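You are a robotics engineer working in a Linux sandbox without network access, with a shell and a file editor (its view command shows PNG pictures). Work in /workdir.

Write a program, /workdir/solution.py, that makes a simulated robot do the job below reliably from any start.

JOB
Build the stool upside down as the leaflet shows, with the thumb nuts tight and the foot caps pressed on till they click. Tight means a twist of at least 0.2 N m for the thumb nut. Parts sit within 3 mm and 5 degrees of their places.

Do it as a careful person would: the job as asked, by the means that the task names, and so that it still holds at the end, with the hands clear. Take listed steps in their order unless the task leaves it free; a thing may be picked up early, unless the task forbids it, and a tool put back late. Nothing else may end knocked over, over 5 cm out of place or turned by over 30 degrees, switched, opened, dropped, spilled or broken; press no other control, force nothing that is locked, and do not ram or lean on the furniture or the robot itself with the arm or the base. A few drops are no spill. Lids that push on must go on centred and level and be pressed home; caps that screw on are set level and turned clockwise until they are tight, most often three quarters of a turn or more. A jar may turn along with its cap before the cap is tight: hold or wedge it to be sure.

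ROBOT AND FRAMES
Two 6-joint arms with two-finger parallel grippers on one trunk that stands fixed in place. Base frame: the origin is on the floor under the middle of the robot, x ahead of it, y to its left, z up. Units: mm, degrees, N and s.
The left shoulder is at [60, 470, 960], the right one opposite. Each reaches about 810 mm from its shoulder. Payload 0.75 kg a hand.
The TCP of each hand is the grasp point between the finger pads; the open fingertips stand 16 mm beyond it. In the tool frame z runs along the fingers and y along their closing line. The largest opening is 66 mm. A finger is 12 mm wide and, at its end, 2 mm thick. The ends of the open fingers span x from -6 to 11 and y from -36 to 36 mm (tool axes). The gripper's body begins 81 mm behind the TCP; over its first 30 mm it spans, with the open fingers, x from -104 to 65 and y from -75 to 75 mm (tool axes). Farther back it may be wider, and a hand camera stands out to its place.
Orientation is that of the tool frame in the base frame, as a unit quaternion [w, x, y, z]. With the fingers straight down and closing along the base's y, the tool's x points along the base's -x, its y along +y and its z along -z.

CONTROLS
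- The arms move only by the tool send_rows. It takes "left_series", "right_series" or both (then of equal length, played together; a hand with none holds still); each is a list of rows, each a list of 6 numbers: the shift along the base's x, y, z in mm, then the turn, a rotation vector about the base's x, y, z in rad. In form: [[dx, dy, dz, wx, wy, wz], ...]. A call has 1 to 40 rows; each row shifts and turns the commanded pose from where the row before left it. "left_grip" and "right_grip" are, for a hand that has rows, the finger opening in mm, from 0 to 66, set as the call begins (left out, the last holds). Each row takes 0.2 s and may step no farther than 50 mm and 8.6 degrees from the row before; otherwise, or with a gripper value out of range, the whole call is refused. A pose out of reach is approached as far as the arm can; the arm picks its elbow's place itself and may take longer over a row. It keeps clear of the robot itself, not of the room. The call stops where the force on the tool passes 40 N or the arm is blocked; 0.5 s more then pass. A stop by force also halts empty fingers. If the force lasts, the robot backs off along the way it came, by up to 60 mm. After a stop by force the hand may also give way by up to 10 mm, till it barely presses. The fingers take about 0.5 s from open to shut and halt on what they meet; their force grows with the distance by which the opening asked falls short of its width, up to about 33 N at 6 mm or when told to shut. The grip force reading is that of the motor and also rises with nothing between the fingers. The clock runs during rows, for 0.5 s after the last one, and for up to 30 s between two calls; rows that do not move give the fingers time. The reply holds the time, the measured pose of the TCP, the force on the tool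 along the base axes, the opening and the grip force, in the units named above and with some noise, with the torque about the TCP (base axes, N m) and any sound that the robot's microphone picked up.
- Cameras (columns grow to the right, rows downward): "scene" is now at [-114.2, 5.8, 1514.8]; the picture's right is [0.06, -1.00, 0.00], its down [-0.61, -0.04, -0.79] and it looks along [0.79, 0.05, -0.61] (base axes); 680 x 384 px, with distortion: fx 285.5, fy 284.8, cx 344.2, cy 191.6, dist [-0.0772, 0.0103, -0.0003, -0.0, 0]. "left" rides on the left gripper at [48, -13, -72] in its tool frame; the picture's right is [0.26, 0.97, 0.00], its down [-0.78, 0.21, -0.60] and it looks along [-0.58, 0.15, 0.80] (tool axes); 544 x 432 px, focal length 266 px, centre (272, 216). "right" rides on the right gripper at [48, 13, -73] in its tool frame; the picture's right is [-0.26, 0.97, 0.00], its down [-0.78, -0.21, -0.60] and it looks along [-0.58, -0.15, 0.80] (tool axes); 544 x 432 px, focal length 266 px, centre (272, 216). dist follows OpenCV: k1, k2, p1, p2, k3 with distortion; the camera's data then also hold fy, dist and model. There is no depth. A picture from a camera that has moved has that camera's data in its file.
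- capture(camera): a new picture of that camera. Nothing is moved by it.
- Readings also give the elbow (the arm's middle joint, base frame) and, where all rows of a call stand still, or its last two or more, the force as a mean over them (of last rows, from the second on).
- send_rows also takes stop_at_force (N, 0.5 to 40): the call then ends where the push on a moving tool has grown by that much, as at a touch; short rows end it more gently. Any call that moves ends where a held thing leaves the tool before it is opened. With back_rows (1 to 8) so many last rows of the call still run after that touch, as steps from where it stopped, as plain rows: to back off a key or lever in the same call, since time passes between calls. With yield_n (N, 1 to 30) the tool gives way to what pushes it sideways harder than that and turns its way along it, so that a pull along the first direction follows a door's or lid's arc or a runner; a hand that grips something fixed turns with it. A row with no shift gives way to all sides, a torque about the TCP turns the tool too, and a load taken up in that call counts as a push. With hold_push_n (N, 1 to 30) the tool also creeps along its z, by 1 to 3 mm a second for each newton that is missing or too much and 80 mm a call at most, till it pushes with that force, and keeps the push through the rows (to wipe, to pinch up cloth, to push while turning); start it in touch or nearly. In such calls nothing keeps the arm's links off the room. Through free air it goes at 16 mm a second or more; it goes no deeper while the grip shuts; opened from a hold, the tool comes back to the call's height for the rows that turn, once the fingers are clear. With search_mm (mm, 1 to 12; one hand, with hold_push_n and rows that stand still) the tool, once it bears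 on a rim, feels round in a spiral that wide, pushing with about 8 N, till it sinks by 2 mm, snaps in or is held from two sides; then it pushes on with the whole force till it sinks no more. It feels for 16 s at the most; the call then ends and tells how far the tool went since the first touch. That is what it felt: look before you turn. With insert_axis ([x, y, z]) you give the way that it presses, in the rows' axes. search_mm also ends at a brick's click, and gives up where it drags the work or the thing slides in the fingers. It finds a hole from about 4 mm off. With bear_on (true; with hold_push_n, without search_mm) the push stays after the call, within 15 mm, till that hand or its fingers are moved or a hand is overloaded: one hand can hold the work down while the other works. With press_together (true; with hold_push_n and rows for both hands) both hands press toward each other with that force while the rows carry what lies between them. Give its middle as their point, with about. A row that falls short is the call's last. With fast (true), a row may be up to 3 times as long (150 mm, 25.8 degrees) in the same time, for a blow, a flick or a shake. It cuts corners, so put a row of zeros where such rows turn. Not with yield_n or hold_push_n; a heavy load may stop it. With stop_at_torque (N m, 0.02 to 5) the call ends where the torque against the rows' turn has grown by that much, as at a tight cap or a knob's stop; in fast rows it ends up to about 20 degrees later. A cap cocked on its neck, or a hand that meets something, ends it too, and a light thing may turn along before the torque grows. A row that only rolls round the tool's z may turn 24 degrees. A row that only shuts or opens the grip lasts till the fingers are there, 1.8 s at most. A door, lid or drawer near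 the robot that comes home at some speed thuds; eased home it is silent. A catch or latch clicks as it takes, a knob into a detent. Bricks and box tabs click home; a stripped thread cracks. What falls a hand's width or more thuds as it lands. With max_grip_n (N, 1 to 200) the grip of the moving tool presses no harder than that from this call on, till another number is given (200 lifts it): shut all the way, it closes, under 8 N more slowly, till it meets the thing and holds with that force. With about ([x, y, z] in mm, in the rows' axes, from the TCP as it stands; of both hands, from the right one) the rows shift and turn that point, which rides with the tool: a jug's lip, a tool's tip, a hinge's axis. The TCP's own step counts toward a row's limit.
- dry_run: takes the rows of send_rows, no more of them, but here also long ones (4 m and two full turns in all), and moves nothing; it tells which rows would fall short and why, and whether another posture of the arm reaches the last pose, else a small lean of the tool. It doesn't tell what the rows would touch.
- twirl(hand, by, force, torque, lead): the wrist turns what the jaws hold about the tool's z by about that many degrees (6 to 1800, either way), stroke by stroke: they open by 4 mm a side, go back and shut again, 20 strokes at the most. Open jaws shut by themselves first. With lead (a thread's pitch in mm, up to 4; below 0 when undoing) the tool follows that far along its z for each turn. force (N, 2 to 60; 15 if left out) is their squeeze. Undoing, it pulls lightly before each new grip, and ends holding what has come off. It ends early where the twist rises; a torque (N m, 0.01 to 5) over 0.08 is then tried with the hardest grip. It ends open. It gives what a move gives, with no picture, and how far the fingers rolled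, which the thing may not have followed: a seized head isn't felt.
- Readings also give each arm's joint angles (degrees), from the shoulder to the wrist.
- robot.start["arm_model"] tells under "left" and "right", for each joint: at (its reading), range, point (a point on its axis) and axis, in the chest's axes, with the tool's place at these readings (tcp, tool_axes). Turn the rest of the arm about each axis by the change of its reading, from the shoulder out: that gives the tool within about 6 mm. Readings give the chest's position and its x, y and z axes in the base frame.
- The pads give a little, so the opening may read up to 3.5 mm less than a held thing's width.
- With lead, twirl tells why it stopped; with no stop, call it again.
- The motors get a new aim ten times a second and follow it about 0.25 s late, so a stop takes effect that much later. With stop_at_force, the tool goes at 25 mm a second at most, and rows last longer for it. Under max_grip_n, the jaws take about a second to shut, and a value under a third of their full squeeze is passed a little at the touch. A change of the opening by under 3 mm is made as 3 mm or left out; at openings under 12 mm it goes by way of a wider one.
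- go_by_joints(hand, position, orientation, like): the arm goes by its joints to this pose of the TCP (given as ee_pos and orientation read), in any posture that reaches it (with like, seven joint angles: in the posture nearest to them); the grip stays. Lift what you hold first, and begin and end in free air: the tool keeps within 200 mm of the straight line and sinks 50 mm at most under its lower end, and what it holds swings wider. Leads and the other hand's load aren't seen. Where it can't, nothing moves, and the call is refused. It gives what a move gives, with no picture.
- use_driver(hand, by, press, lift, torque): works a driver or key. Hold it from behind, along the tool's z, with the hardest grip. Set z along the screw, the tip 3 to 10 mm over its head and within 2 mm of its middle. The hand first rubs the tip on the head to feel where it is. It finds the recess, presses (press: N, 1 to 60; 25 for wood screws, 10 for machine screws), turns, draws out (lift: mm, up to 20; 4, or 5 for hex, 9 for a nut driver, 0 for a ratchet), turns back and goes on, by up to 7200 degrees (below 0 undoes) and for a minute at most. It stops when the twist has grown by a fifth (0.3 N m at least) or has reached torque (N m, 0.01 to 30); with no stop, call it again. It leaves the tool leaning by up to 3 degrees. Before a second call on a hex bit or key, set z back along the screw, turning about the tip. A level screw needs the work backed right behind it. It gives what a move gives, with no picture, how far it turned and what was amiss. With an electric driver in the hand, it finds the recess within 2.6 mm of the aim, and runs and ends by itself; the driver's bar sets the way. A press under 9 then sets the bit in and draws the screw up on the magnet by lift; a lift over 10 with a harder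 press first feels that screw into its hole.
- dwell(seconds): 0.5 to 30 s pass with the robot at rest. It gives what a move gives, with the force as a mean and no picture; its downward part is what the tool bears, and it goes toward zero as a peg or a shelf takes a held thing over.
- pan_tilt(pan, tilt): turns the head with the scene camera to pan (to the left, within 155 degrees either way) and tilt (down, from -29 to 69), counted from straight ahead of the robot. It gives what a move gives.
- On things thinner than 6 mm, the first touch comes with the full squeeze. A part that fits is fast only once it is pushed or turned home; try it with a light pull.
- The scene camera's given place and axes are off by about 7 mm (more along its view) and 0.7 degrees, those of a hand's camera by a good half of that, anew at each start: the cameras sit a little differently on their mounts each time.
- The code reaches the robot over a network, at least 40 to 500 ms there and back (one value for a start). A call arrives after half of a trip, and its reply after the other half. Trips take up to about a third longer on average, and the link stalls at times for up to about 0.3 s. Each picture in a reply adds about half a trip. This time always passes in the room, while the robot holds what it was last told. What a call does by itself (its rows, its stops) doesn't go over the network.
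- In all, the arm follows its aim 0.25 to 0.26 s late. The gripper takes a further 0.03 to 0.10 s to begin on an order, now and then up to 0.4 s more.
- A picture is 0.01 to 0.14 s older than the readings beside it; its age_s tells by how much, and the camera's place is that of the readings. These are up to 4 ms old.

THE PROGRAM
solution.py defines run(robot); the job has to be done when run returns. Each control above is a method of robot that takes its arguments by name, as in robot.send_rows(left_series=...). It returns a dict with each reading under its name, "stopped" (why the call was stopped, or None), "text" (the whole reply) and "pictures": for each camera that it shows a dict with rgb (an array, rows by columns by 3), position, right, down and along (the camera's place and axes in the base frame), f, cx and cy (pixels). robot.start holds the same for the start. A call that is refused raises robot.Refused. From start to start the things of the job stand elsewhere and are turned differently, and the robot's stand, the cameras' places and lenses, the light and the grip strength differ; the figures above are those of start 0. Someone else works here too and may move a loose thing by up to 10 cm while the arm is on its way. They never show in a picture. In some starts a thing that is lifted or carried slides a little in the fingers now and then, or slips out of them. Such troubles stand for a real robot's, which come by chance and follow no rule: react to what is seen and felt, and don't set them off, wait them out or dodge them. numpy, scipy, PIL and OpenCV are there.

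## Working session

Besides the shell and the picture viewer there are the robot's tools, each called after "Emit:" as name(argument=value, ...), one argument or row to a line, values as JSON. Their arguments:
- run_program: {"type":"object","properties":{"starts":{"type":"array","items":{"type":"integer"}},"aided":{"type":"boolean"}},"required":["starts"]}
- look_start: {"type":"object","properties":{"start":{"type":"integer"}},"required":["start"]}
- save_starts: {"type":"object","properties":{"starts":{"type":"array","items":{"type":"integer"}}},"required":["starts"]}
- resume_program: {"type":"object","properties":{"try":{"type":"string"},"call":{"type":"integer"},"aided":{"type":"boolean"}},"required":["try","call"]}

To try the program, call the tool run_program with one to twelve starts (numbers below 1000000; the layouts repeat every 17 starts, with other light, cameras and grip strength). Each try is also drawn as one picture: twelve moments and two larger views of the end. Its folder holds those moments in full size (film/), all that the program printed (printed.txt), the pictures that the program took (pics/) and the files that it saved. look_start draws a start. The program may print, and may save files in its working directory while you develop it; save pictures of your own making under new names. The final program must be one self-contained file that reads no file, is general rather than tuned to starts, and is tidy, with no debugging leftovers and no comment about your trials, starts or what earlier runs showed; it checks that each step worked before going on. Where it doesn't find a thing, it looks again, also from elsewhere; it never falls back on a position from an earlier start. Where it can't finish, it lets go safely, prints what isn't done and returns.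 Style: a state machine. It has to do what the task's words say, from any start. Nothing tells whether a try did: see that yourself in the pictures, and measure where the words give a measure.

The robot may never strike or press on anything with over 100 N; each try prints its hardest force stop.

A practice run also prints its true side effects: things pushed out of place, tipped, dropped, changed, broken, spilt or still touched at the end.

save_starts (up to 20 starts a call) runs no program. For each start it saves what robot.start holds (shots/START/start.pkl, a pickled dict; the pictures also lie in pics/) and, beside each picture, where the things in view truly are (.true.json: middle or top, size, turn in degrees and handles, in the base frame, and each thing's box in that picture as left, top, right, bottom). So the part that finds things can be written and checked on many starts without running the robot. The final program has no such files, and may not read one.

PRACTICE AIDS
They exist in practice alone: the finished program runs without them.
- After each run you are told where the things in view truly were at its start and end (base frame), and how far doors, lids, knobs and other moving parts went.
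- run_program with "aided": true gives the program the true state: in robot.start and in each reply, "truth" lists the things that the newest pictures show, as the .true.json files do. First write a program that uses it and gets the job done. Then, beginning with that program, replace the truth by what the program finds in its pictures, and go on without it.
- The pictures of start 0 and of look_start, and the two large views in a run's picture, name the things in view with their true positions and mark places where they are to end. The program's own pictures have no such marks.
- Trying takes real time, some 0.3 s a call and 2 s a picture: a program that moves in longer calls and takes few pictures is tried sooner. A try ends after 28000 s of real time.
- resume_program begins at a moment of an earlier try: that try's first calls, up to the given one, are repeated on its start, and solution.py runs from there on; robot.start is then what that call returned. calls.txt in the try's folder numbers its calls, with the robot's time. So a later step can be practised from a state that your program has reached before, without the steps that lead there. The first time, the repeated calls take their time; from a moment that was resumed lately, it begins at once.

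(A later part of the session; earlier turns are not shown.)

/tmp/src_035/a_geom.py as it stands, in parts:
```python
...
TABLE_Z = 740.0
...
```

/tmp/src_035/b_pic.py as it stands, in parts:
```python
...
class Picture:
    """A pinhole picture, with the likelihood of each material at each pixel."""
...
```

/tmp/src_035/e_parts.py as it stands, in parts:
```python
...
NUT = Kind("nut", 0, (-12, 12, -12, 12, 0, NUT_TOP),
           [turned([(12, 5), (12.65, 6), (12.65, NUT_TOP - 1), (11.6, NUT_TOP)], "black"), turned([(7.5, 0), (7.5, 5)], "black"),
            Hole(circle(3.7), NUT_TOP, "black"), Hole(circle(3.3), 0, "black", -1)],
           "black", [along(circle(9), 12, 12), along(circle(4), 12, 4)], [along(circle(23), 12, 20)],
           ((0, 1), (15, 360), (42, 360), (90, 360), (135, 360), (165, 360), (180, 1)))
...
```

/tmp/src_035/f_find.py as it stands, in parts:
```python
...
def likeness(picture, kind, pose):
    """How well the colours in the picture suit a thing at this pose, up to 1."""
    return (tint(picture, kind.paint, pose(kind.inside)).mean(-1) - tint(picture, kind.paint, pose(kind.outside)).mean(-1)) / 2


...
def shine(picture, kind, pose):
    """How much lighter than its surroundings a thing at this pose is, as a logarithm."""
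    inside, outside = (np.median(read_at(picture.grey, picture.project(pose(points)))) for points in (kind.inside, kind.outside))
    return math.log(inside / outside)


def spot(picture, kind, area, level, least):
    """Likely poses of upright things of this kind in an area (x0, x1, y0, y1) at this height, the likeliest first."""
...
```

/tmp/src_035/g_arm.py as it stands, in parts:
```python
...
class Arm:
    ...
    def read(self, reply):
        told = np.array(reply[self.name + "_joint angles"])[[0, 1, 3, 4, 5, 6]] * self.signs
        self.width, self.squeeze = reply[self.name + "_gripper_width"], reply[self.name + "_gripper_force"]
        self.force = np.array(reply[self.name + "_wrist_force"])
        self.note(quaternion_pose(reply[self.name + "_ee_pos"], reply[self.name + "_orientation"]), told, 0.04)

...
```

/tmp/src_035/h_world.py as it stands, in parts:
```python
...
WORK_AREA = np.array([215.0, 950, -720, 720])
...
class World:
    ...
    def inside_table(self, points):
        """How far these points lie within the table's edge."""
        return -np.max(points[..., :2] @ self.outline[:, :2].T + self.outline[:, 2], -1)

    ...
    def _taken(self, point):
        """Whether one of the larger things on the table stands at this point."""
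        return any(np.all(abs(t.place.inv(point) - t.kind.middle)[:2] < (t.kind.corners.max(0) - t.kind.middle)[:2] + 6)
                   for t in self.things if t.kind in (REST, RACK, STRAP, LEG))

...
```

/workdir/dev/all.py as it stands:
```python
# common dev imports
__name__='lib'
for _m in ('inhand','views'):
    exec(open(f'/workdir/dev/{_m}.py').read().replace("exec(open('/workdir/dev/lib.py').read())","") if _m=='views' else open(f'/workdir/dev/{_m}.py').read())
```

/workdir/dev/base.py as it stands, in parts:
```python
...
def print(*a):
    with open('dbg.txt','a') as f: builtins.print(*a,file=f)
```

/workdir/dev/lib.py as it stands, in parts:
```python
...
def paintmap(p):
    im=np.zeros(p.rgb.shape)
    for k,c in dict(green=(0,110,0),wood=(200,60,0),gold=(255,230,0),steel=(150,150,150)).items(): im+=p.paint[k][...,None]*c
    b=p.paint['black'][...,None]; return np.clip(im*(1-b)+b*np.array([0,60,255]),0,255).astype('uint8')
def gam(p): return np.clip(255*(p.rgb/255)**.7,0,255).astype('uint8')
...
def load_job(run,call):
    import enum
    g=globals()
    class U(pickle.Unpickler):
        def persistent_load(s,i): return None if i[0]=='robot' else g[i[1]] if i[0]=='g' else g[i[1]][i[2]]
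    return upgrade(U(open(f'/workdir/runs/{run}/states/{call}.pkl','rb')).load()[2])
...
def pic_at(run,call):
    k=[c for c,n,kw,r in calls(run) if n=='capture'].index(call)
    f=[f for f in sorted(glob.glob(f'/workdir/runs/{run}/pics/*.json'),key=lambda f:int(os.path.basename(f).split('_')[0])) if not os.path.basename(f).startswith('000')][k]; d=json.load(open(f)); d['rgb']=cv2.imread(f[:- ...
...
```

View /tmp/m.png

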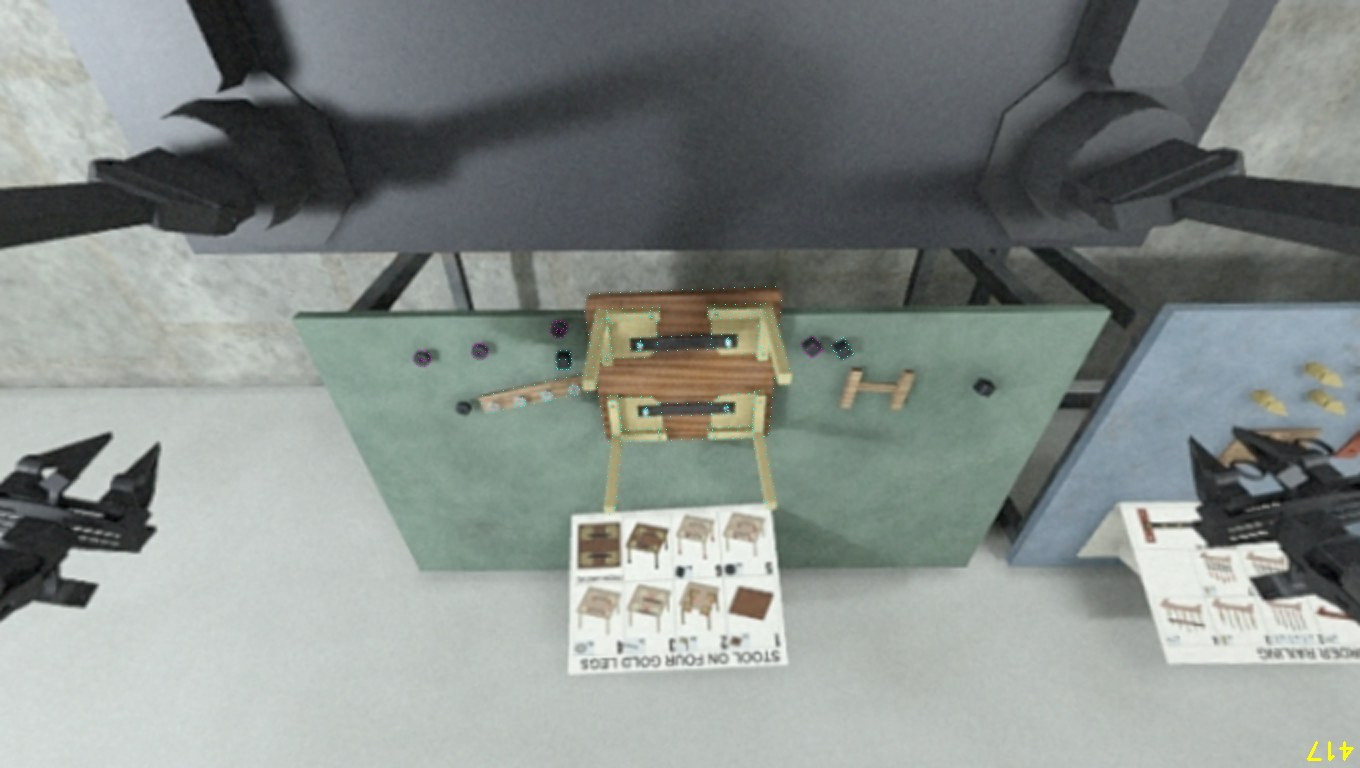

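```bash
cd /workdir; cat src/b_pic.py; cat > /tmp/t.py <<'E'
exec(open('/workdir/dev/all.py').read())
run='035_start223'
job=load_job(run,428); W=job.world
p=Picture(pic_at(run,417)); p.pose=job.cell.head.place
for h in spot(p,NUT,WORK_AREA,TABLE_Z,0.2): print(h.t.round(), '%.2f'%likeness(p,NUT,h), 'shine %.2f'%shine(p,NUT,h), 'in',W.inside_table(h.t).round(), W._taken(h.t)) if W.inside_table(h.t)>8 else None
a=np.vstack([gam(p)[100:260,130:560],paintmap(p)[100:260,130:560]])
cv2.imwrite('/tmp/m.png',cv2.resize(a,None,fx=3,fy=3,interpolation=cv2.INTER_NEAREST)[...,::-1])
E
python3 /tmp/t.py
```

```text
# ---------------------------------------------------------------- pictures

TABLE_CHROMA = np.array([-0.17, -0.10])


class Picture:
    """A pinhole picture, with the likelihood of each material at each pixel."""

    def __init__(self, data, cast=None):
        self.f = float(data["f"])
        self.centre = np.array([data["cx"], data["cy"]]) - 0.5
        axes = np.array([data["right"], data["down"], data["along"]], float).T
        self.given = Pose(Rotation.from_matrix(axes).as_matrix(), data["position"])
        self.pose = self.given
        rgb = np.asarray(data["rgb"])
        self.size = np.array(rgb.shape[1::-1])
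        if data.get("dist") is not None:
            lens = np.array([[self.f, 0, self.centre[0]], [0, data.get("fy", self.f), self.centre[1]], [0, 0, 1]])
            ideal = lens.copy()
            ideal[1, 1] = self.f
            rgb = cv2.undistort(rgb, lens, np.asarray(data["dist"], float), None, ideal)
        self.rgb = rgb.astype(np.float32)
        self.smooth = cv2.GaussianBlur(self.rgb, (0, 0), 0.6)
        self.blocked, self.claimed = np.zeros((2,) + rgb.shape[:2], np.uint8)
        self.blurred = {}
        self._sort_colours(cast)

    def _sort_colours(self, cast):
        soft = cv2.GaussianBlur(self.rgb, (0, 0), 0.9) + 4
        chroma = np.log(soft[..., [0, 2]] / soft[..., 1:2])
        self.grey = soft.mean(2)
        guess = TABLE_CHROMA + ((0.0, -0.09) if cast is None else cast)
        lit = (self.grey > 45) & (chroma[..., 0] < guess[0] + 0.09)
        greens = chroma[lit & (np.linalg.norm(chroma - guess, axis=2) < 0.17)]
        self.cast = guess - TABLE_CHROMA
        if len(greens) > 4000:
            guess = np.median(greens, 0)
            self.cast = np.median(greens[np.linalg.norm(greens - guess, axis=1) < 0.07], 0) - TABLE_CHROMA
        red, blue = np.moveaxis(chroma - self.cast.astype(np.float32), 2, 0)
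        green = sigmoid((-red - 0.075) / 0.02)
        self.bluish = blue > 0.08
        wood = sigmoid((red - 0.10) / 0.025) * sigmoid((red + 0.52 * blue) / 0.018)
        gold = sigmoid((-blue - 0.17) / 0.03) * sigmoid((red + 0.03) / 0.025) * (1 - wood)
        neutral = np.clip(1 - green - wood - gold, 0, 1)
        self.level = float(np.percentile(self.grey[green > 0.5], 70)) if np.sum(green > 0.5) > 4000 else 110.0
        light = np.clip(np.log(4 * self.grey / self.level) / 1.5, 0, 1)
        hued = np.maximum(green, (wood + gold) * sigmoid((self.grey - 24) / 2))
        self.paint = {"green": green, "wood": wood, "gold": gold, "steel": neutral * (0.3 + 0.7 * light),
                      "bright": neutral * (0.3 + 0.7 * np.log(np.maximum(4 * self.grey / self.level, 1))),
                      "black": (1 - hued) * (1 - 0.5 * light ** 2), "dark": -np.log(self.grey) / 1.2}

    def shade(self, paint, blur):
        if (paint, blur) not in self.blurred:
            self.blurred[paint, blur] = cv2.GaussianBlur(self.paint[paint], (0, 0), blur)
        return self.blurred[paint, blur]

    def project(self, points, pose=None):
        seen = (pose or self.pose).inv(points)
        return seen[..., :2] / np.maximum(seen[..., 2:], 1e-3) * self.f + self.centre

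    def rays(self, pixels):
        flat = (np.asarray(pixels, float) - self.centre) / self.f
        return np.concatenate([flat, np.ones_like(flat[..., :1])], -1) @ self.pose.r.T

    def on_level(self, pixels, z):
        rays = self.rays(pixels)
        return self.pose.t + rays * ((z - self.pose.t[2]) / np.minimum(rays[..., 2:], -1e-3))

    def shows(self, pixels, margin=3):
        inside = np.all((pixels > margin) & (pixels < self.size - 1 - margin), -1)
        return inside & (read_at(self.blocked, pixels) == 0)

    def cover(self, mask, corners, margin=2):
        """Marks in the mask what a convex thing with these corners covers."""
        seen = self.pose.inv(corners)
        if np.sum(seen[:, 2] > 5) < 3:
            return
        seen[:, 2] = np.maximum(seen[:, 2], 5)
        hull = cv2.convexHull(np.clip(self.project(self.pose(seen)), -2e4, 2e4).round().astype(np.int32))
        cv2.fillConvexPoly(mask, hull, 1)
        cv2.polylines(mask, [hull], True, 1, 2 * margin + 1)

    def seek(self, pixels, normals, outline, paint, reach):
        """How far along each normal the edge lies, and how far that is to be trusted."""
        steps = np.arange(-reach - 4, reach + 4.01, 0.5)
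        line = pixels[:, None] + steps[None, :, None] * normals[:, None]
        across = normals[:, None, ::-1] * (0.9, -0.9)
        colour = sum(read_at(self.smooth, line + k * across) for k in (-1, 0, 1)) / 3
        slope = np.linalg.norm(np.gradient(colour, 0.5, axis=1), axis=2)
        strength = slope / np.sqrt(colour.mean(2) + 20)
        inner = np.cumsum(read_at(self.paint[paint], line), 1)
        drop = np.zeros_like(inner)
        drop[:, 6:-6] = (2 * inner[:, 6:-6] - inner[:, :-12] - inner[:, 12:]) / 6
        peak = (slope >= np.roll(slope, 1, 1)) & (slope > np.roll(slope, -1, 1)) & (abs(steps) <= reach)
        clear = strength / (strength + 0.8)
        merit = np.where(outline[:, None], np.clip(drop - 0.12, 0, 0.6) / 0.6 * np.sqrt(clear), 0.7 * clear * (strength > 0.3))
        merit = merit * peak * (1 - 0.5 * (steps / reach) ** 2)
        best = np.clip(merit.argmax(1), 2, len(steps) - 3)
        rows = np.arange(len(pixels))
        before, top, after = (slope[rows, best + k] for k in (-2, 0, 2))
        shift = steps[best] + np.clip(0.5 * (after - before) / np.maximum(2 * top - before - after, 1e-6), -0.5, 0.5)
        usable = self.shows(pixels + normals * shift[:, None])
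        return shift, merit[rows, best] * usable


def read_at(image, pixels):
    flat = np.asarray(pixels, np.float32).reshape(-1, 2)
    count = len(flat)
    padded = np.zeros((count // 1024 + 1, 1024, 2), np.float32)
    padded.reshape(-1, 2)[:count] = flat
    values = cv2.remap(image, padded, None, cv2.INTER_LINEAR, borderMode=cv2.BORDER_REPLICATE)
    return values.reshape((-1,) + image.shape[2:])[:count].reshape(np.shape(pixels)[:-1] + image.shape[2:])
[468. 542. 740.] 0.72 shine -0.76 in 161.0 False
[380. 230. 740.] 0.76 shine -0.47 in 85.0 False
[365.  90. 740.] 0.78 shine -0.37 in 71.0 True
[508.  90. 740.] 0.70 shine -0.56 in 214.0 True
[372. -48. 740.] 0.66 shine -0.45 in 80.0 True
[515. -42. 740.] 0.66 shine -0.42 in 222.0 True
[ 468. -168.  740.] 0.64 shine 0.09 in 175.0 True
[370. -20. 740.] 0.65 shine -0.29 in 77.0 True
[365.  20. 740.] 0.59 shine -0.36 in 72.0 True
[365.  60. 740.] 0.60 shine -0.36 in 72.0 True
[385. 280. 740.] 0.57 shine -0.58 in 90.0 False
[ 402. -180.  740.] 0.52 shine -0.79 in 110.0 False
[508.  68. 740.] 0.56 shine -0.39 in 214.0 True
[ 490. -262.  740.] 0.53 shine 0.12 in 198.0 True
[ 340. -180.  740.] 0.47 shine -0.83 in 48.0 False
[ 478. -215.  740.] 0.51 shine 0.18 in 185.0 True
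[ 502. -318.  740.] 0.46 shine 0.15 in 211.0 True
[508.  20. 740.] 0.44 shine -0.34 in 214.0 True
[ 382. -315.  740.] 0.40 shine -0.71 in 91.0 False
[ 880. -218.  740.] 0.43 shine 0.61 in 141.0 False
[ 398. -412.  740.] 0.39 shine -0.70 in 99.0 False
[ 920. -222.  740.] 0.42 shine 0.66 in 101.0 False
[ 880. -108.  740.] 0.42 shine 0.62 in 141.0 False
[ 945. -225.  740.] 0.41 shine 0.56 in 76.0 False
[ 808. -202.  740.] 0.34 shine 0.41 in 214.0 False
[505. 312. 740.] 0.34 shine 0.15 in 209.0 True
[842. 205. 740.] 0.30 shine 0.28 in 174.0 False
[515. 398. 740.] 0.25 shine 0.05 in 219.0 True
[775. 180. 740.] 0.28 shine 0.09 in 242.0 False
[800. 202. 740.] 0.25 shine 0.14 in 217.0 False
[428. 305. 740.] 0.25 shine -0.09 in 132.0 True
[ 925. -108.  740.] 0.26 shine 0.22 in 96.0 False
[432. 392. 740.] 0.25 shine -0.09 in 136.0 True
[898. 218. 740.] 0.23 shine 0.00 in 119.0 False
[948. 228. 740.] 0.23 shine 0.02 in 69.0 False
[598. -85. 740.] 0.20 shine -0.02 in 305.0 False
[450. 292. 740.] 0.23 shine -0.15 in 154.0 True
[ 505. -368.  740.] 0.20 shine -0.77 in 210.0 False
[ 802. -152.  740.] 0.23 shine 0.14 in 219.0 False
[ 795. -110.  740.] 0.22 shine -0.05 in 226.0 False
[875.  -5. 740.] 0.22 shine 0.24 in 144.0 False
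[ 438. -198.  740.] 0.21 shine -0.06 in 145.0 False
[ 458. -280.  740.] 0.20 shine -0.14 in 166.0 False
[482. 378. 740.] 0.19 shine -0.13 in 186.0 True
[780. 132. 740.] 0.21 shine 0.14 in 238.0 False
[ 820. -175.  740.] 0.21 shine 0.19 in 201.0 False
[792. -62. 740.] 0.21 shine 0.04 in 228.0 False
[790.  45. 740.] 0.20 shine 0.18 in 229.0 False
[ 465. -308.  740.] 0.20 shine -0.11 in 173.0 False
[782.  85. 740.] 0.21 shine 0.04 in 236.0 False
[480. 328. 740.] 0.17 shine -0.16 in 184.0 True
```

View /tmp/m.png

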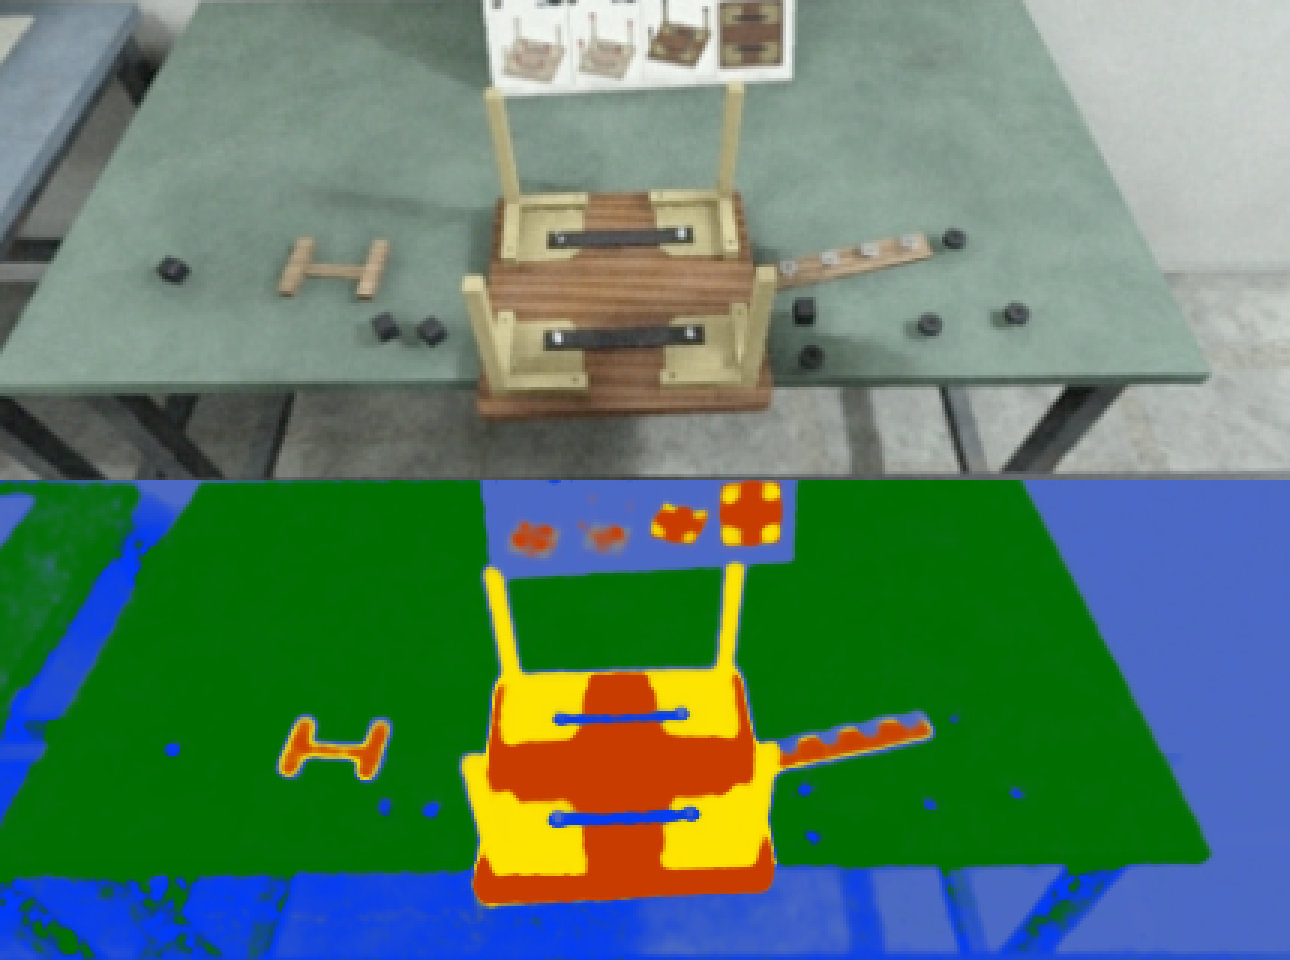

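```bash
cd /workdir; ls src dev; wc -l src/*
```

```text
dev:
all.py
an1.py
an2.py
an3.py
an4.py
an5.py
an6.py
an7.py
an8.py
ba1.py
ba2.py
ba3.pkl
ba3.py
ba3b.pkl
ba4.py
base.py
base2.py
build.py
crop.py
drift.py
e1.py
e2.py
e3.py
e4.py
ed.py
ev.sh
f1.py
f2.py
f3.py
f4.py
feel.py
fing.pkl
fing2.pkl
fits.py
h1.py
harness.py
inhand.py
kin.py
lg.sh
lib.py
mktruth.py
mktruth2.py
models.py
mont.py
n1.py
n2.py
n3.py
n4.py
n5.py
ov.py
p_caps.py
plot.py
relook.py
replay.py
rm.py
st.sh
strokes.py
t1.py
t2.py
t3.py
t4.py
t5.py
t6.py
t7.py
t8.py
t9.py
top.py
topview.py
tr.py
truth.pkl
tw.py
upgrade.py
views.py
x1.py
x10.py
x2.py
x3.py
x4.py
x5.py
x6.py
x7.py
x8.py
x9.py
xlib.py

src:
a_geom.py
b_pic.py
c_fit.py
d_kin.py
e_parts.py
f_belief.py
f_find.py
g_arm.py
h_world.py
i_room.py
j_cell.py
k_plan.py
l_job.py
   213 src/a_geom.py
   114 src/b_pic.py
    80 src/c_fit.py
    81 src/d_kin.py
    78 src/e_parts.py
   146 src/f_belief.py
   221 src/f_find.py
   244 src/g_arm.py
   325 src/h_world.py
   167 src/i_room.py
   225 src/j_cell.py
   408 src/k_plan.py
   650 src/l_job.py
  2952 total
```

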